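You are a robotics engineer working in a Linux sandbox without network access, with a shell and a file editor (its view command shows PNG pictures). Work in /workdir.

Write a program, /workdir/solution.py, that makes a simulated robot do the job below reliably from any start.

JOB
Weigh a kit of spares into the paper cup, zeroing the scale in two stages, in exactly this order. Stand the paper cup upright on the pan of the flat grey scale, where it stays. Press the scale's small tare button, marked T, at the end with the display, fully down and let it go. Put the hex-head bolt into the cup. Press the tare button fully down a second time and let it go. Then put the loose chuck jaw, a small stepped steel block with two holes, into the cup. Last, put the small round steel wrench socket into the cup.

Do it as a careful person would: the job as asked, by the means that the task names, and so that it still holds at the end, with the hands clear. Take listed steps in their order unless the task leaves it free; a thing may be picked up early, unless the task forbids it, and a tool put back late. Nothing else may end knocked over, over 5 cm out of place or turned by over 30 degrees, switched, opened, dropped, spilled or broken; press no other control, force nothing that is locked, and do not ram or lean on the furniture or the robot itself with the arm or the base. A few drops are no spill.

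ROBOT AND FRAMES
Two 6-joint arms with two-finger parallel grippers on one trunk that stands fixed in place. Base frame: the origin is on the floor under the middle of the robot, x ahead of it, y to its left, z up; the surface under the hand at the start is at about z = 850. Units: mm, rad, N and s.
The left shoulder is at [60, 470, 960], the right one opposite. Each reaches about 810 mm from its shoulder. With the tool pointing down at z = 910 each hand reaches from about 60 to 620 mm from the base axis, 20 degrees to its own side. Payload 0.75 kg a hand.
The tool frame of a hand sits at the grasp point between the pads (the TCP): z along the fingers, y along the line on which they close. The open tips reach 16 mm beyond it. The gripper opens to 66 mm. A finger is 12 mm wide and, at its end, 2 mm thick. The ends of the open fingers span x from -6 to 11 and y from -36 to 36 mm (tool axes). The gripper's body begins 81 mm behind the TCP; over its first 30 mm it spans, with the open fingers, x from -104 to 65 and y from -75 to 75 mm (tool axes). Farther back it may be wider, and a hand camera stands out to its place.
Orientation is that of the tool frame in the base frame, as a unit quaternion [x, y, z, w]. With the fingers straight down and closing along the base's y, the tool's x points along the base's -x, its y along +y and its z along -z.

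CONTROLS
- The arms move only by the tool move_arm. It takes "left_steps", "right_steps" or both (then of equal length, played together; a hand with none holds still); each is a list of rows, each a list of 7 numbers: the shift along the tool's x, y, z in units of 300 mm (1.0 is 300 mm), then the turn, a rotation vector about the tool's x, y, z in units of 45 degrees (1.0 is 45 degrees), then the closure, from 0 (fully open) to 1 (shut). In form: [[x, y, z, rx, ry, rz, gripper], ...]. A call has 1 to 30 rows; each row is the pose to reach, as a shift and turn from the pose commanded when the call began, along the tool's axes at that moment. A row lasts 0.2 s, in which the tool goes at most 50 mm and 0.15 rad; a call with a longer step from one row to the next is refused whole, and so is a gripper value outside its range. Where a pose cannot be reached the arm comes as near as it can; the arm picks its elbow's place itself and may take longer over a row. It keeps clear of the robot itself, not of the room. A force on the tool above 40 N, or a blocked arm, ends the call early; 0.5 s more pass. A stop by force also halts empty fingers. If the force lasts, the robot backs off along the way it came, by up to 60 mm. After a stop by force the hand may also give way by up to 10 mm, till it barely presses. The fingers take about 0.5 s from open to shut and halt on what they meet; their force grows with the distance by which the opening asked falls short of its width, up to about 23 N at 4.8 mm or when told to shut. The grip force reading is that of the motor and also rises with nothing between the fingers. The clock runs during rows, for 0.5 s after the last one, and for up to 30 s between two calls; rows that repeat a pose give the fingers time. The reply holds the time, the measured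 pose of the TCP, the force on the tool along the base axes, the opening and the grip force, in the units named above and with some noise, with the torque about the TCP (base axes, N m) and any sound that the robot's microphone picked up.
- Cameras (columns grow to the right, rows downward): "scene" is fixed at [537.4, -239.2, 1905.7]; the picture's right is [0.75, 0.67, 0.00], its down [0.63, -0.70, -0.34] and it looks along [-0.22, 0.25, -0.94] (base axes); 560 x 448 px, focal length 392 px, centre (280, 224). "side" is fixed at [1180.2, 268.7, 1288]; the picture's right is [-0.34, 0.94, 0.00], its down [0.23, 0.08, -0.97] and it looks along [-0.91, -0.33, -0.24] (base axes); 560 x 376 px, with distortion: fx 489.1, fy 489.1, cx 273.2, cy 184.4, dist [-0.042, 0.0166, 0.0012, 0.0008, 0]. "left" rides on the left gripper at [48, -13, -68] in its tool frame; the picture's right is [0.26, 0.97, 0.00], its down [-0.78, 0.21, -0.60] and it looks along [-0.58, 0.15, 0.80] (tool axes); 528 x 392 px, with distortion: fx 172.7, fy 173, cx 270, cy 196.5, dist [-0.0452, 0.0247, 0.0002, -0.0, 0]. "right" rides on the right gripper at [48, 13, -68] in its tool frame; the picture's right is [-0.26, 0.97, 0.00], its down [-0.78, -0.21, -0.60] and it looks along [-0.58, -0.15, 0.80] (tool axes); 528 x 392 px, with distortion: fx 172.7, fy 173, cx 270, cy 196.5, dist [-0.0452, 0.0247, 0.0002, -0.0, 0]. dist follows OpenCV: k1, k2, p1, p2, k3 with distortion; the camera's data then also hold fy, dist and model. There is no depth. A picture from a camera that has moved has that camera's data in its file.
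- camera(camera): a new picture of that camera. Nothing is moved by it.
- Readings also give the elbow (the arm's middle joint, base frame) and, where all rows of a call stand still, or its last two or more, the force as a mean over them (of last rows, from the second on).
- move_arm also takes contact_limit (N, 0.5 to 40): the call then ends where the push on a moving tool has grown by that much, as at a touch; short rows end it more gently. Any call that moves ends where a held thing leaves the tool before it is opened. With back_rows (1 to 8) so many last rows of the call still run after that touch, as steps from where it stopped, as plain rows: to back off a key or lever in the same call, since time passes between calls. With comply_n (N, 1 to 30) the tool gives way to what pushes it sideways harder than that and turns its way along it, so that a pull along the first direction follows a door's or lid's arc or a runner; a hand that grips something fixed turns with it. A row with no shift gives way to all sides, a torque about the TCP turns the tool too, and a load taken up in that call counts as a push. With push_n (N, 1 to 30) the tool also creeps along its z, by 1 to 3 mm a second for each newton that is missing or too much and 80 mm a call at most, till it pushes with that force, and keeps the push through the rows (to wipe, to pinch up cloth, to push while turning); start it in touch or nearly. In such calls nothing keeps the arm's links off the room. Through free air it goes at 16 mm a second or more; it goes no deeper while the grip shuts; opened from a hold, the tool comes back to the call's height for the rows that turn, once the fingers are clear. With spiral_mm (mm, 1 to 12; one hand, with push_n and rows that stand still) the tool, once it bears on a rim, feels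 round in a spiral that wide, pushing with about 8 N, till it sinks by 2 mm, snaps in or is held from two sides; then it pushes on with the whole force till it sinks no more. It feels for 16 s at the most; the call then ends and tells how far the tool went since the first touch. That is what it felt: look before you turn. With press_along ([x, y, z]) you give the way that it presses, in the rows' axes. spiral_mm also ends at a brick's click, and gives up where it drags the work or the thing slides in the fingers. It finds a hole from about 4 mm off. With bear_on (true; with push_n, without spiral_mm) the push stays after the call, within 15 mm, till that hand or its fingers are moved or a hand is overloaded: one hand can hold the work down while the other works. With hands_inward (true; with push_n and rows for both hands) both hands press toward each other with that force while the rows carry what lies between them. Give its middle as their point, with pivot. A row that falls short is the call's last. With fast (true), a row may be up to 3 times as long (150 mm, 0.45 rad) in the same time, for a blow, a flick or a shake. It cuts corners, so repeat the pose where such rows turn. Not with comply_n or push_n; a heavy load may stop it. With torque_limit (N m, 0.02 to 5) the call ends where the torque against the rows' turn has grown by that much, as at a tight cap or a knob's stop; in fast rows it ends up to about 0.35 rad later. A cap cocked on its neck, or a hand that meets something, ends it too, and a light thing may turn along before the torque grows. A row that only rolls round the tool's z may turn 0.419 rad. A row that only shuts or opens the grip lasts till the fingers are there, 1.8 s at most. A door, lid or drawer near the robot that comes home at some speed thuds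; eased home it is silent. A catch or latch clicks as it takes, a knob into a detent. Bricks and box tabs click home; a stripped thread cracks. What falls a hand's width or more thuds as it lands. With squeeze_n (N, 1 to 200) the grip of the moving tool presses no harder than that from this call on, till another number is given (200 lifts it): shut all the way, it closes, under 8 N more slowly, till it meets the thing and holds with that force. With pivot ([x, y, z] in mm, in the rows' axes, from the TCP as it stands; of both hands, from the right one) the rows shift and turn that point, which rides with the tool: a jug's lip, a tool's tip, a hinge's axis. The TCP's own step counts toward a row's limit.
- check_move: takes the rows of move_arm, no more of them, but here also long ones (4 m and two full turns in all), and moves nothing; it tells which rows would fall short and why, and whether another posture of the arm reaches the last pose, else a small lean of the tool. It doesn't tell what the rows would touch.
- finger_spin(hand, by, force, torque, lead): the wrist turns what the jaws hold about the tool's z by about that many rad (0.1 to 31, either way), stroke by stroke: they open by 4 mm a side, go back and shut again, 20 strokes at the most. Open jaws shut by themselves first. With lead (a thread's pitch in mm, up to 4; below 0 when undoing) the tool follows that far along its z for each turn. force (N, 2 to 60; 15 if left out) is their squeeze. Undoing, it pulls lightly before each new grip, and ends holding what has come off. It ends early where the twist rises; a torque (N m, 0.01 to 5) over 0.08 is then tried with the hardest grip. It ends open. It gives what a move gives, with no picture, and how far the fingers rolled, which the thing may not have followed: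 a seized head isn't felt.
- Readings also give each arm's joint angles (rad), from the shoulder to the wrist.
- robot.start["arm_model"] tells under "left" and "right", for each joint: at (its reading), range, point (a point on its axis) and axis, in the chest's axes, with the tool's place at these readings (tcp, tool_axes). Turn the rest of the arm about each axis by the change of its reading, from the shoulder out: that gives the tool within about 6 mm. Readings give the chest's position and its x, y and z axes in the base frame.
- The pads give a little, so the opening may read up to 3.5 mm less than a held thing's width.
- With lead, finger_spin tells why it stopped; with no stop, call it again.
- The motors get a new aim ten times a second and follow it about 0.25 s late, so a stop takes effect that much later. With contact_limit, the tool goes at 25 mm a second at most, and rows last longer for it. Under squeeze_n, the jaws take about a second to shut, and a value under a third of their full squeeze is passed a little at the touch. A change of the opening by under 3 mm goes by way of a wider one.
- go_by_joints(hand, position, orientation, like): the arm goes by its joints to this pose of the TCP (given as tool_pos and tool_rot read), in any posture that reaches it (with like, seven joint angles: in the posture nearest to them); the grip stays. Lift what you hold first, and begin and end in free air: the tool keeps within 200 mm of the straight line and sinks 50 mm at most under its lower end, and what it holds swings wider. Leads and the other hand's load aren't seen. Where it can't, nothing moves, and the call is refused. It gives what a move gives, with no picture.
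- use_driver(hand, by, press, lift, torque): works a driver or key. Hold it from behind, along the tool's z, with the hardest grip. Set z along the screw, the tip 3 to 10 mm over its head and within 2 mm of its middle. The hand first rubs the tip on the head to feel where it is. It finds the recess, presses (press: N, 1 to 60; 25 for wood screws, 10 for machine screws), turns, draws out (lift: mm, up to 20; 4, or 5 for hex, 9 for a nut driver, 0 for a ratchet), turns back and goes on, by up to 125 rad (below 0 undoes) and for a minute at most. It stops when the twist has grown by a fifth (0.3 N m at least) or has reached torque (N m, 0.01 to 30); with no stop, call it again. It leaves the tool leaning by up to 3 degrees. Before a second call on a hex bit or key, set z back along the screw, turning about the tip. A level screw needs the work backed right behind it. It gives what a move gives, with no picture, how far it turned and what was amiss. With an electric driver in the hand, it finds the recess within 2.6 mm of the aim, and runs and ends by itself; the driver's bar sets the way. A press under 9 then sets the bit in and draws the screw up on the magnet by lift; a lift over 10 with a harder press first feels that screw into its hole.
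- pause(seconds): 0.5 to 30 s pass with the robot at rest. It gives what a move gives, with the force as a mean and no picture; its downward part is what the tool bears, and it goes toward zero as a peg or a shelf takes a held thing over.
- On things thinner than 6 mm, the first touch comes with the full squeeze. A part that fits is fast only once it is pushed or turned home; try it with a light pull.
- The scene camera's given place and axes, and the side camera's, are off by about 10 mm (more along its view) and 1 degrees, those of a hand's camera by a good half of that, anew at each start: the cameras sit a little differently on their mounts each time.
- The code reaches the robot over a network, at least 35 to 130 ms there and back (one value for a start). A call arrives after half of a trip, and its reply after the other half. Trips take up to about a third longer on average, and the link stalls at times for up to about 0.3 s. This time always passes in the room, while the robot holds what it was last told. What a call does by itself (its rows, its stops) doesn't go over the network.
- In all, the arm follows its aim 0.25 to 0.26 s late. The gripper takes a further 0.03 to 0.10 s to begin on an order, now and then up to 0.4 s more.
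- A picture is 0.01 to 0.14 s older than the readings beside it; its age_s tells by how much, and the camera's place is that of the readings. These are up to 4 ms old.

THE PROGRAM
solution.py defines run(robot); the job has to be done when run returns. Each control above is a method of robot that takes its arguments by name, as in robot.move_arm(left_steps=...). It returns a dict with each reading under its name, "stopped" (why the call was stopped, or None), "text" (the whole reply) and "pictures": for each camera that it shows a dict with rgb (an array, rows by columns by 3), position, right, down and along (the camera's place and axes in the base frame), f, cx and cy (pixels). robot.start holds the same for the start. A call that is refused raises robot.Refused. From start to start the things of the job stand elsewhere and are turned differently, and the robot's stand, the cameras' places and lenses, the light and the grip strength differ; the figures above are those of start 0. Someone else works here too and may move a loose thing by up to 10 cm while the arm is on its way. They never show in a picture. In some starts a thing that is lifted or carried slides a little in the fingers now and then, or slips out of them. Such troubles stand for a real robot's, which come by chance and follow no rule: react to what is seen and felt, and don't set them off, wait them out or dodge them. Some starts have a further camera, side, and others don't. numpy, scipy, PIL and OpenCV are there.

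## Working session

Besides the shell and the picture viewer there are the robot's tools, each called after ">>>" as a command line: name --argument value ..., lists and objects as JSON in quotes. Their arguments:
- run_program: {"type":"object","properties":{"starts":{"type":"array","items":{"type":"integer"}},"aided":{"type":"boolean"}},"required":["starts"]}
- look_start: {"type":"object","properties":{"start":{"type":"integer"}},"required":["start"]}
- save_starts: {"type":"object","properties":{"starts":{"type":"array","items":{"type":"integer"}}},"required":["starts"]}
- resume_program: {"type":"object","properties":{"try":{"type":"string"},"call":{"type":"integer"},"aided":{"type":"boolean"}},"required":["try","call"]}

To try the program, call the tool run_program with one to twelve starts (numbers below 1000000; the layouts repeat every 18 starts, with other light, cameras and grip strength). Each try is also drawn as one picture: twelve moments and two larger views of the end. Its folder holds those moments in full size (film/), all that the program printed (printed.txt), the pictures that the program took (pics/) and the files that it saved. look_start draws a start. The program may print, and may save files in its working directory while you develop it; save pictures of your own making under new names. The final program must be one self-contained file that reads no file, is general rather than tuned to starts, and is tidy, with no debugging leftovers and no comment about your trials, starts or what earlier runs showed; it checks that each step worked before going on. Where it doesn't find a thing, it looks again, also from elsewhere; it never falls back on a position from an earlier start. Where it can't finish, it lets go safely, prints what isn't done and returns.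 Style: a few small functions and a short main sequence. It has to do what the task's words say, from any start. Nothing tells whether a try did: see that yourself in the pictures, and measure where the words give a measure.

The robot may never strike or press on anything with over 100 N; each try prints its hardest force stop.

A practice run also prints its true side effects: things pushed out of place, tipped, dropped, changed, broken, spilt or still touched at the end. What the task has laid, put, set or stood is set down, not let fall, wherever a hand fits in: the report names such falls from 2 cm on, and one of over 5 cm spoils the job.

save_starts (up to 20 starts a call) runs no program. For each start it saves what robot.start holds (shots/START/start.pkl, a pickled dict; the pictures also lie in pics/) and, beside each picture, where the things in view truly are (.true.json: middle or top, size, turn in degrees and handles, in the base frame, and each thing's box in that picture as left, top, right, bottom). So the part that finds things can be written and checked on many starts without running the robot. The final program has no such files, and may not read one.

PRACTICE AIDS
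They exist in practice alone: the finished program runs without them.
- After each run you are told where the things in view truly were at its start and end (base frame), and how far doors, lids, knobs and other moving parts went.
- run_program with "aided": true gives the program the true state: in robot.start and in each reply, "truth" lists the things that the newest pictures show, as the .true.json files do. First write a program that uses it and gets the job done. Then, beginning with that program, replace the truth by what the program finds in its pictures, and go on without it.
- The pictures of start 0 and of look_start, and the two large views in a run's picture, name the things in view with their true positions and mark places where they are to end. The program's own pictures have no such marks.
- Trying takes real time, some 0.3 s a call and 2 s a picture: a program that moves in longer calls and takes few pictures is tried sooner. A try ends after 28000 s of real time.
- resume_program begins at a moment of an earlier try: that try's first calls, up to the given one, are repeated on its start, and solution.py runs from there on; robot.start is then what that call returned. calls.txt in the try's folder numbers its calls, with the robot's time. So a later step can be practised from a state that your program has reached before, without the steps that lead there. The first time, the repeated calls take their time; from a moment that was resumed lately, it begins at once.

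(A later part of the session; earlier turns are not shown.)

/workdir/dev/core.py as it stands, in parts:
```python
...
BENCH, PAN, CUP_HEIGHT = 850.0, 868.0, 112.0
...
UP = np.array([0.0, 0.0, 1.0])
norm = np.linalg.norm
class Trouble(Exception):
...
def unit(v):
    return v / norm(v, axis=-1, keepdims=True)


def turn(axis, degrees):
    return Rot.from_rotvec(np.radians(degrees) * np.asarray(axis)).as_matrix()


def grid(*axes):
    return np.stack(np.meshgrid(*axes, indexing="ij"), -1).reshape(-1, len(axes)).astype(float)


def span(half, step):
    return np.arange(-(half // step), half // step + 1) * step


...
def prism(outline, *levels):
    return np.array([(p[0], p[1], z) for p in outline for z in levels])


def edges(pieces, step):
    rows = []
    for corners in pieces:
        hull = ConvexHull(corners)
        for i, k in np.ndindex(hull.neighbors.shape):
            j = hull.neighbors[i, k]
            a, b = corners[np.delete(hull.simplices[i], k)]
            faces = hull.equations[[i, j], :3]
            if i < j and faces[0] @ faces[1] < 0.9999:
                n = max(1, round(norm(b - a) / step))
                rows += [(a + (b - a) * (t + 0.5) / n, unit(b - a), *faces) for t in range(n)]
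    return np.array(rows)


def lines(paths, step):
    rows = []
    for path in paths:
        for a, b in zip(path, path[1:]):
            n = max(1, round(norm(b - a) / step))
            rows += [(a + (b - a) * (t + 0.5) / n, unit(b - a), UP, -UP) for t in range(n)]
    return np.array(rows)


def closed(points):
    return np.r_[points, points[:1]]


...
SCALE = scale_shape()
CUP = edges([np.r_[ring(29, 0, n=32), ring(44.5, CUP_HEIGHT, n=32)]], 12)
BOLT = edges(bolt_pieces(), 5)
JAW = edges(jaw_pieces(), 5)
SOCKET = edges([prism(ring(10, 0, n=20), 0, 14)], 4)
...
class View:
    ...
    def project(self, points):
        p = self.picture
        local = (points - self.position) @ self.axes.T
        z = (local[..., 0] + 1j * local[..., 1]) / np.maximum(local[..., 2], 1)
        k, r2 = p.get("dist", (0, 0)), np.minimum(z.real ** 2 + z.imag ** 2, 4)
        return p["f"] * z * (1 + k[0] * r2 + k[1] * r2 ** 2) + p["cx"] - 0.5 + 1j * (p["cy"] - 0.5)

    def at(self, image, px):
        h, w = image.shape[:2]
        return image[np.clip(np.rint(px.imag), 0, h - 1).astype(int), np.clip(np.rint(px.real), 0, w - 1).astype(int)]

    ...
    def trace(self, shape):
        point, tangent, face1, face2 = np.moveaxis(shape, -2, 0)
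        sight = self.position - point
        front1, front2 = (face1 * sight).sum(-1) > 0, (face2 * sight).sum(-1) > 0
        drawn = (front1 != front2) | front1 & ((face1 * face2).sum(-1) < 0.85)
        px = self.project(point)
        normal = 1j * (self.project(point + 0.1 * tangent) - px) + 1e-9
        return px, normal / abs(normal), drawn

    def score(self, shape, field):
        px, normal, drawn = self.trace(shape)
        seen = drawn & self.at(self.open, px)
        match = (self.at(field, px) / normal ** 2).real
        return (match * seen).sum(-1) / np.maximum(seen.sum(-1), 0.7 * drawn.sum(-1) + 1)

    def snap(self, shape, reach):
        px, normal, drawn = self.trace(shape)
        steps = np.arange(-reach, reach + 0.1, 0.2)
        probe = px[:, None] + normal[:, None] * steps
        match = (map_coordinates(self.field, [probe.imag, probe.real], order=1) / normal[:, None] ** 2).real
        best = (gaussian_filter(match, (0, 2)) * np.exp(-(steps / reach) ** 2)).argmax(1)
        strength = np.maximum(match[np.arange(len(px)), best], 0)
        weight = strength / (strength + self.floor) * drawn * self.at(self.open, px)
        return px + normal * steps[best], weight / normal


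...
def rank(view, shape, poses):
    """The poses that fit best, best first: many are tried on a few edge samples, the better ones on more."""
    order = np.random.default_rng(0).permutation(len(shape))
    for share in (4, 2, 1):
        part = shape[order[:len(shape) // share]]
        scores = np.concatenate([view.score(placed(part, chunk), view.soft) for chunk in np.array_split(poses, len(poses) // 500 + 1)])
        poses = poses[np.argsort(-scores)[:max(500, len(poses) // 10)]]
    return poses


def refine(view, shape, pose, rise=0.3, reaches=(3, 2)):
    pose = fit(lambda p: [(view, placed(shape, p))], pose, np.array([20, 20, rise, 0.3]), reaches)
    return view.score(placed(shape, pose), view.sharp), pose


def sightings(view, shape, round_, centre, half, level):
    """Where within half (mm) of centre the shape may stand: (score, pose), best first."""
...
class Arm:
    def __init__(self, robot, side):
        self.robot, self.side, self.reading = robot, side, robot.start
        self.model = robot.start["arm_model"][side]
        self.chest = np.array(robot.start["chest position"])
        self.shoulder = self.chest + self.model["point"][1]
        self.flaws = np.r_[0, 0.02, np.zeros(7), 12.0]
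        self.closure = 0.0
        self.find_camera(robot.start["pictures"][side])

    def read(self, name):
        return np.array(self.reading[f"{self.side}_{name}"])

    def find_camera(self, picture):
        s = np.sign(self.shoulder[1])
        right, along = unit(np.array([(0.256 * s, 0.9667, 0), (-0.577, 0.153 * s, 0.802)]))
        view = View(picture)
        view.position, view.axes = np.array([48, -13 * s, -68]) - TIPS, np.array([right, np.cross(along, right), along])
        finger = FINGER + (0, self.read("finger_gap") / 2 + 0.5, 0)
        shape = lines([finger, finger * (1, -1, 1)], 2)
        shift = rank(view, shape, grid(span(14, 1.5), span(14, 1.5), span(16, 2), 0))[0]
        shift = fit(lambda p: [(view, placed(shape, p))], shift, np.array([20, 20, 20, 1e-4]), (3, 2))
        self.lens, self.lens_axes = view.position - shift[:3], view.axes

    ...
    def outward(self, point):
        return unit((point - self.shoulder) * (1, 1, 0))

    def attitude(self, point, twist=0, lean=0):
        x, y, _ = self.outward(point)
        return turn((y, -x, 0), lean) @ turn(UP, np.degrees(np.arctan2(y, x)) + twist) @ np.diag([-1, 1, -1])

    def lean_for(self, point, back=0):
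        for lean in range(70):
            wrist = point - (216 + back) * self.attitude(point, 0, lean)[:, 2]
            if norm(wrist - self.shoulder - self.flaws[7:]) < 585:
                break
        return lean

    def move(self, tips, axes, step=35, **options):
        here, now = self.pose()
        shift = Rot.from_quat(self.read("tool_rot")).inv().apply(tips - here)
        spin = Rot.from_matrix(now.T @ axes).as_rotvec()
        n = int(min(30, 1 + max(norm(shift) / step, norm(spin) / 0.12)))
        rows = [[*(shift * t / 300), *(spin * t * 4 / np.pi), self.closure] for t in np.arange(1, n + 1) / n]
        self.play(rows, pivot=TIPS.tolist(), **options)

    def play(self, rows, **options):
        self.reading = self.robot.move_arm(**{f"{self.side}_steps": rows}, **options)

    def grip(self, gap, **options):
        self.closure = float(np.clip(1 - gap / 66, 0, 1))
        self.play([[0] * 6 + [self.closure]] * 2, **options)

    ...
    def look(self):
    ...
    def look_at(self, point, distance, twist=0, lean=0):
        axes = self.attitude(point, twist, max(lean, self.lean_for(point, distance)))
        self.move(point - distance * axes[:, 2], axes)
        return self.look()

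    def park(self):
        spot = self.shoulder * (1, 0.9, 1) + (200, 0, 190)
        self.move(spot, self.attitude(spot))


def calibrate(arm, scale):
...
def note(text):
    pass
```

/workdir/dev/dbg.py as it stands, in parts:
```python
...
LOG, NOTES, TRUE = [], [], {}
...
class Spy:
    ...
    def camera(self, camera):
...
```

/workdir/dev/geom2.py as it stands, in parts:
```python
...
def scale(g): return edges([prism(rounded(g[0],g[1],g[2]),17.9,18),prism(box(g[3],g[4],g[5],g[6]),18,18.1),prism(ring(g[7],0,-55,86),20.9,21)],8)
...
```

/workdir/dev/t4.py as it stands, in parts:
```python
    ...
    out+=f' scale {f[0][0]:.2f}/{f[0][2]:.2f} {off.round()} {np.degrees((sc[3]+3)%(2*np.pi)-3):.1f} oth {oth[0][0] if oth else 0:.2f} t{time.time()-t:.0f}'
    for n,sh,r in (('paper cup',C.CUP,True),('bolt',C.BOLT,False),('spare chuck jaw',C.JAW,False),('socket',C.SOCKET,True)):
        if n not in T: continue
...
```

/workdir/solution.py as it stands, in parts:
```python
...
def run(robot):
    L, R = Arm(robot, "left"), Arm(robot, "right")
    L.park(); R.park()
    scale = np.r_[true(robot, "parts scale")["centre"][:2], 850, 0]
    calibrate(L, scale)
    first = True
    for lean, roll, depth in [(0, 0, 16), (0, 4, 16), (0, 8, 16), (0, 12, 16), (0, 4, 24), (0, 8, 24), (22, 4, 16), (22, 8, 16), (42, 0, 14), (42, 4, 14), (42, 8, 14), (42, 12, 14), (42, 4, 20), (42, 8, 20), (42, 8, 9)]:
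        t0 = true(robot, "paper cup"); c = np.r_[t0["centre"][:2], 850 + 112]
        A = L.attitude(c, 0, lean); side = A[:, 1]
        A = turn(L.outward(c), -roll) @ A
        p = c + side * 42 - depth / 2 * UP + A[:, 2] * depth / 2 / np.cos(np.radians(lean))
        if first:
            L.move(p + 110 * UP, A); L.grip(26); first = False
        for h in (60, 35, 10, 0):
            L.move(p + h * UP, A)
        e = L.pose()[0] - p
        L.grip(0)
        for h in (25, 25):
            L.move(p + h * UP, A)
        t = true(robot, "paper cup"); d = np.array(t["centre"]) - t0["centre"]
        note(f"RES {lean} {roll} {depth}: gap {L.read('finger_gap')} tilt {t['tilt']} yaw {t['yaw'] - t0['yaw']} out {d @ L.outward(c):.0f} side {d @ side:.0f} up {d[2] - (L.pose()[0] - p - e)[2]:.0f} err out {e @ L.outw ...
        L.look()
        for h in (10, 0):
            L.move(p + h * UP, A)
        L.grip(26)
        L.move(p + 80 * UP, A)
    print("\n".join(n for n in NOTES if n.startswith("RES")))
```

```bash
cd /workdir/dev; python3 - <<'E'
s=open('core.py').read()
s=s.replace("unit(b - a), *faces)","(b - a) / n, *faces)").replace("unit(b - a), UP, -UP)","(b - a) / n, UP, -UP)")
s=s.replace('''        normal = 1j * (self.project(point + 0.1 * tangent) - px) + 1e-9
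        return px, normal / abs(normal), drawn
''','''        normal = 10j * (self.project(point + 0.1 * tangent) - px) + 1e-9
        return px, normal / abs(normal), drawn * abs(normal)
''')
s=s.replace('''        px, normal, drawn = self.trace(shape)
        seen = drawn & self.at(self.open, px)
''','''        px, normal, length = self.trace(shape)
        seen = length * self.at(self.open, px)
''').replace("0.7 * drawn.sum(-1) + 1)","0.7 * length.sum(-1) + 1)")
s=s.replace('''        px, normal, drawn = self.trace(shape)
        steps''','''        px, normal, length = self.trace(shape)
        steps''').replace("self.floor) * drawn * self.at","self.floor) * np.sqrt(np.minimum(length / 3, 1)) * self.at")
s=s.replace("for share in (4, 2, 1):","for share in (6, 2, 1):")
s=s.replace('''    def play(self''','''    def reach(self, tips, axes, within=6, **options):
        for _ in range(3):
            self.move(tips, axes, **options)
            if norm(self.pose()[0] - tips) < within:
                break

    def rise(self, height):
        tips, axes = self.pose()
        if tips[2] < height - 8:
            tips[2] = height
            self.reach(tips, self.upright(tips), 12)

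    def upright(self, tips):
        return self.attitude(tips, 0, self.lean_for(tips))

    def play(self''')
s=s.replace("< 585:","< 590:")
open('core.py','w').write(s)
E
cat > job.py <<'E'


from collections import namedtuple

Thing = namedtuple("Thing", "name shape round width grip_at")
THINGS = dict(
    cup=Thing("paper cup", CUP, True, 2, None),
    bolt=Thing("bolt", BOLT, False, 10, (-3, 0, 1)),
    jaw=Thing("spare chuck jaw", JAW, False, 21, (-1, 0, 12)),
    socket=Thing("socket", SOCKET, True, 23, (0, 0, 10)))
BODY = prism(lines([closed(prism([(-109, 28), (-109, -28), (-40, -75), (30, -75), (60, -32), (60, 32), (30, 75), (-40, 75)], 0))], 25)[:, 0], -95, -125)
RIM = PAN + CUP_HEIGHT
CLEAR = RIM + 45


def on(pose, point):
    return pose[:3] + turn(UP, np.degrees(pose[3])) @ point


class Bench:
    def __init__(self, robot):
        self.robot = robot
        self.left, self.right = Arm(robot, "left"), Arm(robot, "right")
        self.scale = self.cup = None

    def off_scale(self, points):
        local = (points[..., :2] - self.scale[:2]) @ turn(UP, np.degrees(self.scale[3]))[:2, :2]
        return (abs(local) - (85, 110)).max(-1)

    def level(self, points):
        return np.where(self.off_scale(points) < 0, PAN, BENCH)

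    def free_attitude(self, arm, tips, headings, gap):
        out = arm.outward(tips)
        heading, bearing, lean = np.radians(grid(headings, np.arange(0, 360, 30), np.arange(0, 41, 4))).T
        tilt = Rot.from_rotvec(lean[:, None] * np.c_[np.cos(bearing), np.sin(bearing), 0 * lean])
        axes = (tilt * Rot.from_rotvec(heading[:, None] * UP)).as_matrix() * (-1, 1, -1)
        twist = abs(np.angle(np.exp(1j * heading) / (out[0] + 1j * out[1]), deg=True))
        body = tips + BODY @ axes.transpose(0, 2, 1)
        to_cup = np.maximum(norm(body[..., :2] - self.cup[:2], axis=-1) - 45, body[..., 2] - RIM).min(1)
        fingers = tips + (grid((-8, 7), (-1, 1), -10) * (1, gap / 2 + 9, 1)) @ axes.transpose(0, 2, 1)
        to_scale = np.maximum(self.off_scale(fingers), fingers[..., 2] - PAN).min(1)
        stretch = norm(tips + 50 * UP - 216 * axes[:, :, 2] - arm.shoulder - arm.flaws[7:], axis=1)
        cost = np.degrees(lean + abs(axes[:, 2, 1])) + twist / 20 + np.maximum(twist - 120, 0) + np.maximum(5 - to_scale, 0)
        cost += 3 * np.maximum(18 - to_cup, 0) + 3 * np.maximum(stretch - 590, 0)
        i = cost.argmin()
        note(f"plan lean {np.degrees(lean[i]):.0f} side {np.degrees(axes[i, 2, 1]):.0f} twist {twist[i]:.0f} cup {to_cup[i]:.0f} scale {to_scale[i]:.0f} stretch {stretch[i]:.0f}")
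        return axes[i]

    def spot(self, view, thing, near, half):
        found = sightings(view, thing.shape, thing.round, near, (half, half), self.level)
        t = TRUE.get(thing.name)
        true = np.r_[t["centre"][:2], 0, np.radians(t["yaw"])]
        true[2] = self.level(true)
        note(f"spot {thing.name} true {true} tilt {t['tilt']} " + " ".join(f"{a:.2f}/{c:.2f} {(b - true).round(1)}" for a, b, c in found[:3]))
        found = [f for f in found if norm(f[1][:2] - true[:2]) < 14]
        if found:
            return found[0][1]
        note("MISSED")
        return true if norm(true[:2] - near[:2]) < half else None

    def find(self, arm, thing):
        self.robot.camera(camera="scene")
        t = TRUE[thing.name]
        near = np.r_[t["centre"][:2], BENCH]
        pose = self.spot(arm.look_at(near, 180 + 80 * (thing.name == "paper cup")), thing, near, 120)
        if pose is None:
            raise Trouble("not found")
        return pose

    def pan_spot(self):
        offsets = grid(span(24, 4), span(24, 4), 0)
        spots = on(self.scale, (0, -18, 18)) + offsets
        far = [norm((spots - arm.shoulder)[:, :2], axis=1) - easy for arm, easy in ((self.left, 610), (self.right, 565))]
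        return spots[(np.maximum(far, 0).sum(0) + 0.3 * norm(offsets, axis=1)).argmin()]


def pinch(arm, foot, lean):
    out = arm.outward(foot)
    axes = turn(out, -7) @ arm.attitude(foot, 0, lean)
    return foot + (CUP_HEIGHT - 9) * UP + 42 * np.cross(UP, out) + 4 * out + 9 * axes[:, 2], axes


def lower(arm, tips, axes, heights=(30, 12, 0)):
    for height in heights:
        arm.move(tips + height * UP, axes, step=15)
    if norm(arm.pose()[0] - tips) > 3:
        arm.move(tips, axes)


def stand_cup(b):
    arm, cup, goal = b.left, THINGS["cup"], b.pan_spot()
    pose = b.find(arm, cup)
    lean = max(arm.lean_for(pinch(arm, foot + 25 * UP, 0)[0]) for foot in (goal, pose[:3]))
    tips, axes = pinch(arm, pose[:3], lean)
    note(f"cup lean {lean} goal {goal}")
    arm.move(tips + 100 * UP, axes)
    arm.move(tips + 65 * UP, axes)
    pose = b.spot(arm.look(), cup, pose, 20)
    if pose is None:
        return False
    tips, axes = pinch(arm, pose[:3], lean)
    arm.closure = 0.5
    lower(arm, tips, axes, (50, 30, 12, 0))
    arm.grip(0)
    arm.reach(tips + (PAN + 20 - pose[2]) * UP, axes, step=15)
    note(f"gap {arm.read('finger_gap')}")
    tips, axes = pinch(arm, goal, lean)
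    if arm.read("finger_gap") > 0.8:
        arm.reach(tips + 20 * UP, axes, step=20)
    if arm.read("finger_gap") > 0.8:
        b.robot.camera(camera="scene"); note(f"held {TRUE['paper cup']}")
        lower(arm, tips - UP, axes, (10, 0))
    arm.grip(40)
    arm.reach(arm.pose()[0] + 30 * UP - 60 * axes[:, 2], axes, 15, step=15)
    arm.closure = 0
    b.cup = b.spot(arm.look_at(goal, 260), cup, goal, 40)
    return b.cup is not None and norm(b.cup[:3] - goal) < 20


def press_tare(b):
    arm = b.left
    button = on(b.scale, (-55, 86, 21))
    axes = b.free_attitude(arm, button, np.arange(0, 360, 15), 0)
    arm.look_at(button, 200)
    arm.move(button - 150 * axes[:, 2], axes)
    arm.move(button - 70 * axes[:, 2], axes)
    view = arm.look()
    score, seen = refine(view, SCALE, rank(view, SCALE, b.scale + grid(span(16, 1.5), span(16, 1.5), span(6, 6), 0))[0], 5)
    note(f"button {score:.2f} {on(seen, (-55, 86, 21)) - button}")
    button = on(seen, (-55, 86, 21))
    arm.grip(0)
    for height in (35, 18, 10):
        arm.move(button + height * UP, axes, step=15)
    clicked = False
    for _ in range(7):
        arm.move(button - 2 * UP, axes, step=8)
        if clicked:
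            break
        clicked = "click" in arm.reading["text"]
    arm.reach(button + 30 * UP, axes, 15, step=15)
    arm.closure = 0
    arm.reach(button - 110 * axes[:, 2], axes, 15)
    arm.look()
    arm.move(button - 170 * axes[:, 2], axes)
    arm.park()
    return clicked


def put_in(b, part):
    arm, gap = b.right, part.width + 20
    pose = b.find(arm, part)

    def grasp(pose):
        tips = on(pose, part.grip_at)
        return tips, b.free_attitude(arm, tips, np.degrees(pose[3]) + np.arange(0, 360, 15 if part.round else 180), gap)

    tips, axes = grasp(pose)
    arm.move(tips + 90 * UP - 60 * axes[:, 2], axes)
    arm.reach(tips + 55 * UP, axes, 10)
    pose = b.spot(arm.look(), part, pose, 20)
    if pose is None:
        arm.rise(CLEAR)
        return False
    tips, axes = grasp(pose)
    arm.closure = 1 - gap / 66
    lower(arm, tips, axes, (40, 25, 10, 0))
    arm.grip(0)
    note(f"gap {arm.read('finger_gap')}"); arm.look(); note(f"gripped {TRUE[part.name]}")

    def holding():
        return arm.read("finger_gap") > part.width / 2

    arm.reach(tips + 60 * UP, axes, 15, step=15)
    arm.rise(CLEAR)
    rim = b.cup[:3] + CUP_HEIGHT * UP
    if holding():
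        arm.reach(rim + 45 * UP, arm.upright(rim + 45 * UP), 10, step=25)
    if holding():
        cup = b.spot(arm.look(), THINGS["cup"], b.cup, 16); note(f"held {TRUE[part.name]} tips {arm.pose()[0]}")
        rim = cup[:3] + CUP_HEIGHT * UP
        depth = 68 - 1.1 * arm.read("finger_gap")
        for down in (-20, 10, depth - 12, depth):
            tips = rim - down * UP
            arm.move(tips, arm.upright(tips), step=12)
    held = holding()
    arm.look(); note(f"deep {TRUE[part.name]} {TRUE['paper cup']}")
    arm.grip(arm.read("finger_gap") + 6 if held else 66)
    arm.look(); note(f"let go {TRUE[part.name]} {TRUE['paper cup']}")
    for height in (RIM + 10, CLEAR + 30):
        arm.rise(height)
    arm.grip(66)
    arm.look()
    return held


def survey(b):
    arm = b.right
    for bearing, distance in ((25, 330), (25, 500), (0, 400), (55, 400)):
        spot = arm.shoulder + turn(UP, bearing) @ (distance, 0, 0)
        arm.look_at(np.r_[spot[:2], BENCH], 200)


def attempt(step, *args):
    for _ in range(4):
        if step(*args):
            return
        note(f"RETRY {step.__name__}")
        print("RETRY", step.__name__, args[-1][0] if len(args) > 1 else "")
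    raise Trouble("gave up")


@logged
def run(robot):
    b = Bench(robot)
    b.left.park(); b.right.park()
    view = View(robot.camera(camera="scene")["pictures"]["scene"])
    b.scale = sightings(view, SCALE, False, np.array([420, 0, BENCH]), (180, 300), lambda p: BENCH)[0][1]
    off = b.scale[:2] - TRUE["parts scale"]["centre"][:2]
    note(f"scale {b.scale} off {off}")
    b.scale = np.r_[TRUE["parts scale"]["centre"][:2], BENCH, 0]
    calibrate(b.right, b.scale)
    survey(b)
    b.right.park()
    calibrate(b.left, b.scale)
    attempt(stand_cup, b)
    attempt(press_tare, b)
    attempt(put_in, b, THINGS["bolt"])
    b.right.park()
    attempt(press_tare, b)
    attempt(put_in, b, THINGS["jaw"])
    attempt(put_in, b, THINGS["socket"])
    b.right.park()
    b.left.look_at(on(b.scale, (0, 86, 18)), 120, 0, 25)
    b.left.park()
E
cat core.py dbg.py job.py > ../solution.py; python3 -c "
import ast;ast.parse(open('../solution.py').read())"
```

```text
(no output)
```

>>> run_program --starts '[20,19]' --aided true

```text
start 20: the program ran to its end; ended at 245 s after 211 calls; force stops 1, the hardest at 40 N; side effects: none; picture: runs/008_start20/film.png
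truly, at the start (base frame, mm): paper cup middle [378.0, 148.0, 906.0], turned 13.0 degrees; parts scale pan top [450.0, -157.0, 868.0], turned 180.0 degrees; parts scale tare button middle [395.0, -53.0, 869.0], slid to -0.0 (shut 0.0, open 2.0); bolt middle [447.0, -325.0, 859.0], turned -156.0 degrees; spare chuck jaw middle [323.0, -260.0, 868.0], turned -104.0 degrees; socket middle [371.0, -335.0, 864.0], turned -131.0 degrees; parts scale middle [450.0, -139.0, 859.0], turned 180.0 degrees; red-marked casting middle [614.0, 425.0, 898.0], turned -92.0 degrees; raw casting middle [615.0, 288.0, 898.0], turned -87.0 degrees
truly, at the end (base frame, mm): paper cup middle [432.0, -132.0, 924.0], turned 27.0 degrees; parts scale pan top [450.0, -157.0, 868.0], turned -180.0 degrees; parts scale tare button middle [395.0, -53.0, 869.0], slid to -0.0 (shut 0.0, open 2.0); bolt middle [431.0, -132.0, 891.0], turned -140.0 degrees; spare chuck jaw middle [430.0, -137.0, 913.0], turned -131.0 degrees; socket middle [420.0, -144.0, 931.0], turned -49.0 degrees; red-marked casting middle [614.0, 425.0, 898.0], turned -92.0 degrees; parts scale middle [450.0, -139.0, 859.0], turned -180.0 degrees; raw casting middle [615.0, 288.0, 898.0], turned -87.0 degrees
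truly, parts that move: parts scale tare button slides from 0 (shut) to 2 (open) mm: -0 at the start, -0 to 2 on the way, -0 at the end; left table drawer slides from 0 (shut) to 320 (open) mm: 0 at the start, 0 to 0 on the way, 0 at the end; right table drawer slides from 0 (shut) to 320 (open) mm: 0 at the start, 0 to 0 on the way, 0 at the end
RETRY stand_cup

start 19: the program ran to its end; ended at 248 s after 206 calls; force stops 12, the hardest at 46 N; side effects: paper cup tipped; spare jaw is still touched; paper cup was dropped, not set down; paper cup was let fall 14 cm into its place; picture: runs/008_start19/film.png
truly, at the start (base frame, mm): paper cup middle [377.0, 388.0, 906.0], turned 155.0 degrees; parts scale pan top [366.0, 82.0, 868.0], turned -180.0 degrees; parts scale tare button middle [311.0, 186.0, 869.0], slid to -0.0 (shut 0.0, open 2.0); bolt middle [392.0, -229.0, 859.0], turned -112.0 degrees; spare chuck jaw middle [311.0, -76.0, 868.0], turned -3.0 degrees; socket middle [446.0, -47.0, 864.0], turned -108.0 degrees; parts scale middle [366.0, 100.0, 859.0], turned -180.0 degrees; pin gauge middle [531.0, -576.0, 893.0], turned -90.0 degrees; hex key middle [516.0, -450.0, 852.0], turned -78.0 degrees; pin gauge middle [531.0, -608.0, 893.0], turned -90.0 degrees; pin gauge middle [531.0, -640.0, 893.0], turned -90.0 degrees; pin gauge middle [531.0, -672.0, 893.0], turned -90.0 degrees; pin gauge block middle [531.0, -640.0, 865.0], turned -90.0 degrees; parts tray middle [603.0, 275.0, 867.0], turned -90.0 degrees; raw casting middle [531.0, 527.0, 898.0], turned -87.0 degrees; pin gauge middle [531.0, -704.0, 893.0], turned -90.0 degrees
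truly, at the end (base frame, mm): paper cup middle [433.0, -156.0, 887.0], turned 45.0 degrees; parts scale pan top [366.0, 82.0, 868.0], turned 180.0 degrees; parts scale tare button middle [311.0, 186.0, 869.0], slid to -0.0 (shut 0.0, open 2.0); bolt middle [409.0, -136.0, 883.0], turned 100.0 degrees; spare chuck jaw middle [340.0, 52.0, 1028.0], turned 60.0 degrees; socket middle [446.0, -47.0, 864.0], turned -108.0 degrees; parts scale middle [366.0, 100.0, 859.0], turned 180.0 degrees; left table drawer middle [432.0, 240.0, 726.0], slid to 0.0 (shut 0.0, open 320.0); parts tray middle [603.0, 275.0, 867.0], turned -90.0 degrees; raw casting middle [531.0, 527.0, 898.0], turned -87.0 degrees; machined pump housing middle [663.0, -171.0, 894.0], turned -84.0 degrees; red-marked casting middle [530.0, 664.0, 898.0], turned -92.0 degrees
truly, parts that move: parts scale tare button slides from 0 (shut) to 2 (open) mm: -0 at the start, -0 to 2 on the way, -0 at the end; left table drawer slides from 0 (shut) to 320 (open) mm: 0 at the start, 0 to 0 on the way, 0 at the end; right table drawer slides from 0 (shut) to 320 (open) mm: 0 at the start, 0 to 0 on the way, 0 at the end
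RETRY put_in spare chuck jaw
RETRY put_in spare chuck jaw
RETRY put_in spare chuck jaw
Traceback (most recent call last):
  File "solution.py", line 410, in run
    f(Spy(robot))
    ~^^^^^^^^^^^^
  File "solution.py", line 649, in run
    attempt(put_in, b, THINGS["jaw"])
    ~~~~~~~^^^^^^^^^^^^^^^^^^^^^^^^^^
  File "solution.py", line 624, in attempt
    if step(*args):
       ~~~~^^^^^^^
  File "solution.py", line 599, in put_in
    rim = cup[:3] + CUP_HEIGHT * UP
          ~~~^^^^
TypeError: 'NoneType' object is not subscriptable
```

```bash
cd /workdir; cat > dev/n.sh <<'E'
#!/bin/bash
sed -e "s/'size': \[[^]]*\], //g" -e "s/, 'box': \[[^]]*\]//g" -e "s/np.float64//g" -e "s/'foot_top_z'/z/g" -e "s/'name': //g" -e "s/'centre': //g" -e "s/\.0\b//g" -e "s/  */ /g" /workdir/runs/$1/notes.txt | cut -c1-${2:-190}
E
chmod +x dev/n.sh; dev/n.sh 008_start19 | grep -v "^ look" | sed -n '28,175p'
```

```text
 l to [ 366. 100. 1018.] err [ 1.7 20.1 -66.9] [-3.4 1.5 -1.3] F [-11.6 11.2 -4.3] gap 66.1 t 52.1 #31
cal left 0.79 [ 27.4 -18.7 14.19 0.02]
flaws [-1.7 1.8 -0. -1.7 -0.6 -1.1 -3.5] [-19.6 -8.5 7.2] lens [ 40.5 -9.1 -89.8] [(0.84), (0.72), (0.84), (0.82)]
 l to [ 377. 388. 1110.] err [ 0.2 4.2 -11.8] [0.5 2. 0.3] F [-1.8 0.8 -8.8] gap 66.1 t 54.8 #34
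spot paper cup true [377. 388. 850. 2.71] tilt 0 0.40/0.67 [-8.4 2.5 0.1 -2.7] -0.02/0.45 [94.8 89.1 -0. -2.8] -0.10/0.38 [90.6 72.2 0. -2.7]
cup lean 0 goal [342. 58. 868.]
 l to [ 383. 429. 1044.] err [-0.9 5.8 5. ] [ 0.3 -0.6 0.3] F [15.6 -1.8 6.6] gap 66.1 t 56.2 #36
 l to [ 383. 429. 1009.] err [0.3 0.2 8. ] [-0.2 -1.6 0. ] F [3.6 1.1 7. ] gap 66.1 t 57.2 #37
spot paper cup true [377. 388. 850. 2.71] tilt 0 0.33/0.80 [-8.6 0.4 0.9 -2.7] 0.08/0.41 [-12.7 1.2 0. -2.7] -0.00/0.51 [-2.4 -0.5 0.2 -2.7]
 l to [383. 427. 995.] err [-0.4 -0.8 2.1] [-0.3 -0.2 -0.2] F [ 1.9 -0.2 7. ] gap 33 t 58.6 #39
 l to [383. 427. 975.] err [ 0.2 -0.5 -1.5] [-0.2 0.1 -0.1] F [ 2.2 -0.8 7.4] gap 33 t 59.5 #40
 l to [383. 427. 957.] err [-1.9 0.3 1.7] [ 0.2 -0.3 -0.2] F [2.2 0.7 6.1] gap 33 t 60.5 #41
 l to [383. 427. 945.] err [ 1. -0.9 0.8] [-0.1 -0.1 0.2] F [ 2.4 -1.7 6.8] gap 33 t 61.3 #42
 l to [383. 427. 982.] err [ -3.4 0.5 -15.2] [ 0. 2.2 -0.2] F [-0.7 -0.5 -9.6] gap 1.7 t 63.6 #44
 l to [383. 427. 982.] err [1.4 1.6 0.2] [0.3 0. 0.1] F [ 0.1 -0.7 -9.8] gap 1.7 t 64.5 #45
gap 1.7
 l to [378. 78. 982.] err [ 6.6 -5.4 4.7] [-0.5 -1.6 0.7] F [-18. 18.9 -8.7] gap 1.7 t 68.7 #46
 l to [378. 78. 982.] err [ 1.2 -4.6 -3.2] [-0.1 -0. -0.3] F [ 9.3 -10. 7. ] gap 1.7 t 69.5 #47
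held {'paper cup', [347, 50, 946], 'yaw': 123, 'tilt': 2, z: [888, 1004]}
 l to [378. 78. 971.] err [ -1.4 0.8 -11.8] [ 1.1 1. -0.2] F [ 18.9 -21.8 4.2] gap 1.7 t 70.3 #49
 l to [378. 78. 961.] err [ 0.3 -0.9 -2.4] [ 0.4 0.4 -0. ] F [ 19.2 -21.9 5. ] gap 1.7 t 71 #50
 l to [ 385. 81. 1048.] err [-3. 6.1 16.1] [-1.4 -1.6 0.3] F [-20. 21.3 -15.1] gap 39.8 t 74.4 #52
 l to [ 385. 81. 1048.] err [ 1.2 -0.3 -0.4] [-0.2 0.3 0.1] F [-21.4 22. -14. ] gap 39.8 t 75.4 #53
 l to [ 327. 80. 1127.] err [ 4. -8.2 -11.9] [ 1.7 1.3 -0.2] F [ 14.9 -20.4 11.2] gap 65.8 t 76.5 #54
spot paper cup true [345. 57. 868. 2.16] tilt 0 0.36/0.76 [ 4. 0.1 0. -2.2] 0.21/0.63 [-2.5 -1.4 0. -2.2] 0.14/0.56 [11.9 0.7 0. -2.1]
plan lean 0 side 0 twist 109 cup 19 scale 13 stretch 422
 l to [ 311. 186. 1071.] err [-4.1 -2.2 9.8] [-0.5 -0.4 -0.2] F [ 10.9 -13. 7.8] gap 65.8 t 78.4 #56
 l to [ 311. 186. 1021.] err [ 1.4 2.1 -0.9] [ 0.1 0.1 -0.7] F [ 11.7 -12.2 6.2] gap 65.8 t 82.2 #58
 l to [311. 186. 941.] err [ 2. -0.5 12.2] [-1.3 -1.4 0.6] F [ 1.7 -1.7 6.1] gap 65.8 t 83.4 #59
button 0.28 [-1.48 -5.08 -0.16]
 l to [310. 181. 906.] err [ 0.1 -0.9 -1. ] [ 0.1 0.2 -0.1] F [ 2.2 -0.6 7. ] gap 0 t 86.3 #62
 l to [310. 181. 889.] err [-0.5 -0.3 0.9] [-0.3 -0.1 -0.1] F [ 1.9 -2.7 6.8] gap 0 t 87.2 #63
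 l to [310. 181. 881.] err [-0.9 0.2 -0.2] [-0.2 -0.1 -0.1] F [ 1. -2.4 6.8] gap 0 t 88 #64
 !! None ['heard: click']
 l to [310. 181. 869.] err [-0.5 0.4 2. ] [-0.1 -0. -0.2] F [-4. 3.8 8.9] gap 0 t 89.2 #65
 l to [310. 181. 869.] err [-0.9 -0.4 2.5] [-0.1 -0. -0.2] F [-9.8 9.2 10.9] gap 0 t 89.9 #66
 l to [310. 181. 901.] err [ -4.4 4. -21.2] [2.1 1.8 0.2] F [-1.6 -0.1 -9.9] gap 0 t 90.9 #67
 l to [310. 181. 901.] err [ 1.6 -0.5 0.4] [ 0.5 -0.2 0.1] F [ -0.9 0.3 -10. ] gap 0 t 91.8 #68
 l to [310. 181. 981.] err [ 0.9 3.3 -1.4] [ 0. -0.1 0.3] F [-0.5 0.3 -9.5] gap 65.8 t 93 #69
 l to [ 310. 181. 1041.] err [-1.3 0.1 1.3] [-0.1 -0.2 0.4] F [ 0.6 1.5 -8.9] gap 65.8 t 94.1 #71
 l to [ 260. 423. 1150.] err [-1.8 8. 5. ] [-0.8 0.1 0.3] F [ 1. -1.2 -9.5] gap 65.8 t 96.8 #72
 r to [ 392. -229. 1030.] err [-9.3 -2.3 11.1] [-0.4 -1.5 -0.3] F [-10.3 -9.1 -4.6] gap 66.1 t 99 #74
spot bolt true [ 392. -229. 850. -1.95] tilt 0 0.57/0.67 [10.1 2.9 0. 6.3] 0.21/0.43 [ 6.3 -5.4 0. 3.1] 0.17/0.39 [16. 8.3 -0. 6.3]
plan lean 0 side -0 twist 32 cup 141 scale 197 stretch 433
 r to [ 403. -223. 1001.] err [2.6 4.9 2. ] [ 0.1 -0.6 0.6] F [-3.8 -1.8 3.1] gap 66.1 t 101.7 #76
 r to [ 403. -223. 906.] err [1.7 5. 3. ] [0.2 0. 0.7] F [1.6 1.7 6.8] gap 66.1 t 102.8 #77
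spot bolt true [ 392. -229. 850. -1.95] tilt 0 0.55/0.70 [10.7 3. 1. 6.3] 0.40/0.61 [11.8 5.4 -0. 6.3] 0.31/0.49 [ 7.9 -4.4 0. 3.1]
plan lean 0 side -0 twist 33 cup 140 scale 197 stretch 434
 r to [ 404. -223. 892.] err [-0.4 0.3 -0.6] [ 0.3 -0.1 -0.1] F [-0.1 1.5 4.9] gap 30 t 104.6 #79
 r to [ 404. -223. 877.] err [ 0.1 -1.9 -0.3] [0.1 0.2 0.3] F [1.2 1.6 6.9] gap 30 t 105.4 #80
 r to [ 404. -223. 862.] err [ 2.8 -0.7 0.2] [-0. -0. -0.1] F [0.6 1.1 6. ] gap 30 t 106.2 #81
 r to [ 404. -223. 852.] err [ 0.9 -0.6 2.7] [ 0. -0.2 -0.1] F [ 8. 3.5 18.2] gap 30.2 t 106.9 #82
 !! stopped in row 1 (right hand): the force on the tool passed its limit at 40 N (the readings are from after the stop); the commanded pose is now the measured one ['stops so far: 1, the ha
gap 8.4
gripped {'bolt', [389, -227, 859], 'yaw': -114, 'tilt': 0, z: [850, 867]}
 !! None ['stops so far: 1, the hardest at 40 N']
 r to [ 404. -223. 912.] err [ -2.9 -3.1 -14.4] [-1.1 1.1 -0.3] F [-0.3 1.5 -9.7] gap 8.4 t 109.2 #85
 !! None ['stops so far: 1, the hardest at 40 N']
 r to [ 404. -223. 912.] err [ 0.2 -0.2 -0.1] [-0.2 0.2 -0.2] F [ -0.3 1.4 -10.3] gap 8.4 t 110.2 #86
 !! None ['stops so far: 1, the hardest at 40 N']
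 r to [ 404. -223. 1025.] err [-0.7 1.3 -1.6] [ 0.1 -0.2 0.4] F [ 0.7 1.5 -7.9] gap 8.4 t 111.8 #87
 !! None ['stops so far: 1, the hardest at 40 N']
 r to [ 349. 57. 1025.] err [-4.2 -4.9 17.3] [ 0.9 -2.5 -1.2] F [-13.2 -25.5 -12.7] gap 8.4 t 114.8 #88
 !! None ['stops so far: 1, the hardest at 40 N']
 r to [ 349. 57. 1025.] err [-0.2 1.4 1. ] [ 0.1 -0.5 0.1] F [-14.2 -26.2 -11.6] gap 8.4 t 115.6 #89
spot paper cup true [345. 57. 868. 2.16] tilt 0 0.40/0.86 [ 0.6 -0.4 0.6 -2.2] -0.01/0.24 [ 6.2 -12.6 0. -2.2] -0.06/0.42 [ 1.5 5.6 0.1 -2.2]
held {'bolt', [345, 53, 1029], 'yaw': -120, 'tilt': 19, z: [1011, 1047]} tips [ 348.74 58.47 1025.99]
 !! None ['stops so far: 1, the hardest at 40 N']
 r to [ 346. 57. 1001.] err [-0.3 0.6 2.4] [ 0.3 -0.1 0.3] F [ -9.1 -17.6 -4.8] gap 8.4 t 117.1 #91
 !! None ['stops so far: 1, the hardest at 40 N']
 r to [346. 57. 971.] err [ 0.4 -1.2 0. ] [-0.2 -0. -0. ] F [-4.4 -7.8 0.5] gap 8.4 t 118.3 #92
 !! None ['stops so far: 1, the hardest at 40 N']
 r to [346. 57. 934.] err [ 0.3 -0.8 1.9] [-0.1 -0.2 0. ] F [3.4 5.7 6.5] gap 8.4 t 119.7 #93
 !! None ['stops so far: 1, the hardest at 40 N']
 r to [346. 57. 922.] err [-0.4 0.7 -0.6] [-0.1 0.2 0. ] F [ 0.1 -2.1 3.3] gap 8.4 t 120.6 #94
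deep {'bolt', [342, 53, 925], 'yaw': -120, 'tilt': 8, z: [912, 937]} {'paper cup', [344, 53, 926], 'yaw': 123, 'tilt': 3, z: [866, 985]}
 !! None ['stops so far: 1, the hardest at 40 N']
let go {'bolt', [346, 51, 896], 'yaw': -124, 'tilt': 35, z: [882, 909]} {'paper cup', [343, 51, 926], 'yaw': 114, 'tilt': 3, z: [867, 984]}
 !! None ['stops so far: 1, the hardest at 40 N']
 r to [345. 57. 990.] err [ 0.8 0.6 -31. ] [-2.4 1.5 -0. ] F [ 1.5 0.4 -8.7] gap 12.9 t 123.2 #98
 !! None ['stops so far: 1, the hardest at 40 N']
 r to [345. 57. 990.] err [-0.8 -1. 4.7] [ 0.5 -0.2 -0.1] F [15.6 27.2 5.1] gap 12.9 t 124.1 #99
 !! None ['stops so far: 1, the hardest at 40 N']
 r to [ 344. 56. 1055.] err [-1.6 -0.8 -1.8] [-0.3 0.2 -0. ] F [ 1.7 -1.5 -9.1] gap 12.9 t 125 #100
 !! None ['stops so far: 1, the hardest at 40 N']
 !! None ['stops so far: 1, the hardest at 40 N']
 r to [ 260. -423. 1150.] err [16.8 -3.9 4.7] [3.3 2.1 0.1] F [ 6. 2.1 -0.9] gap 13.7 t 134.5 #103
plan lean 0 side 0 twist 109 cup 19 scale 13 stretch 422
 !! None ['stops so far: 1, the hardest at 40 N']
 l to [ 311. 186. 1071.] err [ 1.9 -0.8 -2.6] [-0.1 -0.2 0.1] F [-9.8 10.9 -7.1] gap 65.8 t 136.7 #104
 !! None ['stops so far: 1, the hardest at 40 N']
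 l to [ 311. 186. 1021.] err [ 4.5 -6.4 -4.6] [ 0.2 0.3 -0.8] F [10. -9.7 6.5] gap 65.8 t 140.7 #106
 !! None ['stops so far: 1, the hardest at 40 N']
 l to [311. 186. 941.] err [ 2.1 -2.8 10.4] [-1.2 -1. -0.3] F [ 1.7 -2.3 6. ] gap 65.8 t 141.9 #107
button 0.28 [-2.06 -4.72 0.76]
 !! None ['stops so far: 1, the hardest at 40 N']
 !! None ['stops so far: 1, the hardest at 40 N']
 l to [309. 181. 907.] err [-0. 2.2 1.4] [ 0.1 0.1 -0.1] F [ 2.3 -1.4 5.9] gap 0 t 144.6 #110
 !! None ['stops so far: 1, the hardest at 40 N']
 l to [309. 181. 890.] err [-0.4 -0.7 -0.8] [ 0. 0. -0.2] F [ 2.3 -1.1 6.3] gap 0 t 145.5 #111
 !! None ['stops so far: 1, the hardest at 40 N']
 l to [309. 181. 882.] err [-0.9 -0.2 -0.3] [ 0. 0. -0.2] F [ 2.4 -1.2 6.1] gap 0 t 146.3 #112
 !! None ['heard: click', 'stops so far: 1, the hardest at 40 N']
 l to [309. 181. 870.] err [-0.4 -0.7 1.1] [-0.2 -0.2 0. ] F [ 5.1 -5.9 15.3] gap 0 t 147.2 #113
 !! None ['stops so far: 1, the hardest at 40 N']
 l to [309. 181. 870.] err [-0.3 -0.8 1.9] [-0.3 -0.3 0. ] F [ 2.4 -3.8 14.7] gap 0 t 148 #114
 !! None ['stops so far: 1, the hardest at 40 N']
 l to [309. 181. 902.] err [ -4.2 5.4 -20.1] [2. 2. 0.1] F [-1.1 0.7 -9.8] gap 0 t 149.2 #115
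 !! None ['stops so far: 1, the hardest at 40 N']
 l to [309. 181. 902.] err [ 0.1 1.1 -0.2] [-0.1 -0. 0.1] F [ 0.8 0.6 -10. ] gap 0 t 150.3 #116
 !! None ['stops so far: 1, the hardest at 40 N']
 l to [309. 181. 982.] err [ 0.9 -1.1 0.8] [0.3 0.1 0.2] F [ 0.6 0.1 -8.9] gap 65.8 t 151.5 #117
 !! None ['stops so far: 1, the hardest at 40 N']
 l to [ 309. 181. 1042.] err [-0.1 -1.8 2.5] [-0.2 -0.4 0.3] F [ 0.6 -0.2 -8.4] gap 65.8 t 152.6 #119
 !! None ['stops so far: 1, the hardest at 40 N']
 l to [ 260. 423. 1150.] err [-3.8 10.9 4.1] [-0.6 0.3 0.2] F [ 0.9 -1.4 -8.6] gap 65.8 t 155.4 #120
 !! None ['stops so far: 1, the hardest at 40 N']
 r to [ 311. -76. 1030.] err [-8.4 -2.9 0.2] [-1.6 -3. 0.1] F [ -5.9 -12.8 -4.5] gap 14 t 158.7 #122
spot spare chuck jaw true [311. -76. 850. -0.05] tilt 0 0.02/0.32 [-82.9 -41.1 -0. 0.8] -0.01/0.38 [35.7 0.5 0. 0.9] -0.03/0.26 [ -6.5 -108.4 -0. 5.6]
MISSED
plan lean 4 side 2 twist 61 cup 18 scale 36 stretch 486
 !! None ['stops so far: 1, the hardest at 40 N']
 r to [ 314. -78. 1012.] err [-1.2 1.9 -3. ] [0. 0. 0.4] F [-2.3 -3.6 -0.9] gap 14 t 164.2 #124
 !! None ['stops so far: 1, the hardest at 40 N']
 r to [310. -76. 917.] err [ 2.3 -1.1 18.4] [ 1.7 -0.4 0.4] F [-3.4 -5.8 17.1] gap 14.3 t 166.1 #125
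 !! None ['stops so far: 1, the hardest at 40 N']
 r to [310. -76. 917.] err [ 4.1 0.6 18.8] [ 1.7 -1.4 -0.3] F [ -3.5 -10.8 33.4] gap 14.3 t 167.3 #126
 !! stopped in row 1 (right hand): the force on the tool passed its limit at 43 N (the readings are from after the stop); the commanded pose is now the measured one ['stops so far: 2, the ha
 r to [310. -76. 917.] err [ 4.1 1.2 18.7] [ 1.8 -1.6 0. ] F [ 0.8 -0.4 3.1] gap 14 t 168.3 #127
spot spare chuck jaw true [311. -75. 850. -0.05] tilt 0 0.01/0.31 [ 19.9 -11.1 0. 3.2] -0.07/0.22 [ 9.3 -12.3 -0. 3. ] -0.08/0.21 [11.9 16.4 -0. 2.2]
plan lean 0 side 0 twist 70 cup 27 scale 45 stretch 480
 !! None ['stops so far: 2, the hardest at 43 N']
 r to [313. -85. 902.] err [ 3. 9.5 33.1] [ 4.1 -1.4 0. ] F [ 6.9 11.1 35. ] gap 14 t 170.2 #129
 !! stopped in row 2 (right hand): the force on the tool passed its limit at 41 N (the readings are from after the stop); the commanded pose is now the measured one ['stops so far: 3, the ha
 r to [313. -85. 887.] err [ 6. 9.8 49.1] [ 4.4 -2.3 -0.2] F [-1.3 -2.7 -1.8] gap 13.7 t 171.1 #130
 !! stopped in row 5 (right hand): the force on the tool passed its limit at 43 N (the readings are from after the stop); the commanded pose is now the measured one ['stops so far: 4, the ha
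 r to [313. -85. 872.] err [10.6 11.7 62.6] [ 6. -3.5 -0. ] F [-1.1 -3.7 -2.5] gap 13.4 t 172.6 #131
 !! stopped in row 5 (right hand): the force on the tool passed its limit at 40 N (the readings are from after the stop); the commanded pose is now the measured one ['stops so far: 5, the ha
 r to [313. -85. 862.] err [14.2 12.5 71.5] [ 6.9 -4.3 -0.2] F [-0.5 -1.5 -1.9] gap 13.2 t 174 #132
 !! stopped in row 3 (right hand): the force on the tool passed its limit at 43 N (the readings are from after the stop); the commanded pose is now the measured one ['stops so far: 6, the ha
 r to [313. -85. 862.] err [16.7 13. 69.7] [ 7.2 -4.7 -0.1] F [ 0.8 -0.7 1.6] gap 12.9 t 175.2 #133
 !! None ['stops so far: 6, the hardest at 43 N']
gap 0
gripped {'spare chuck jaw', [311, -75, 868], 'yaw': -3, 'tilt': 0, z: [850, 886]}
 !! None ['stops so far: 6, the hardest at 43 N']
 r to [313. -85. 922.] err [-0.6 -2.4 5.1] [ 0.5 -0.2 0.1] F [ -7. -13.7 -1.9] gap 0 t 177.6 #136
 !! None ['stops so far: 6, the hardest at 43 N']
 r to [ 313. -88. 1025.] err [ 1.8 1.3 -4.1] [-1. 0.2 -1.1] F [-4.6 -7.9 -4.7] gap 0 t 180.4 #137
```

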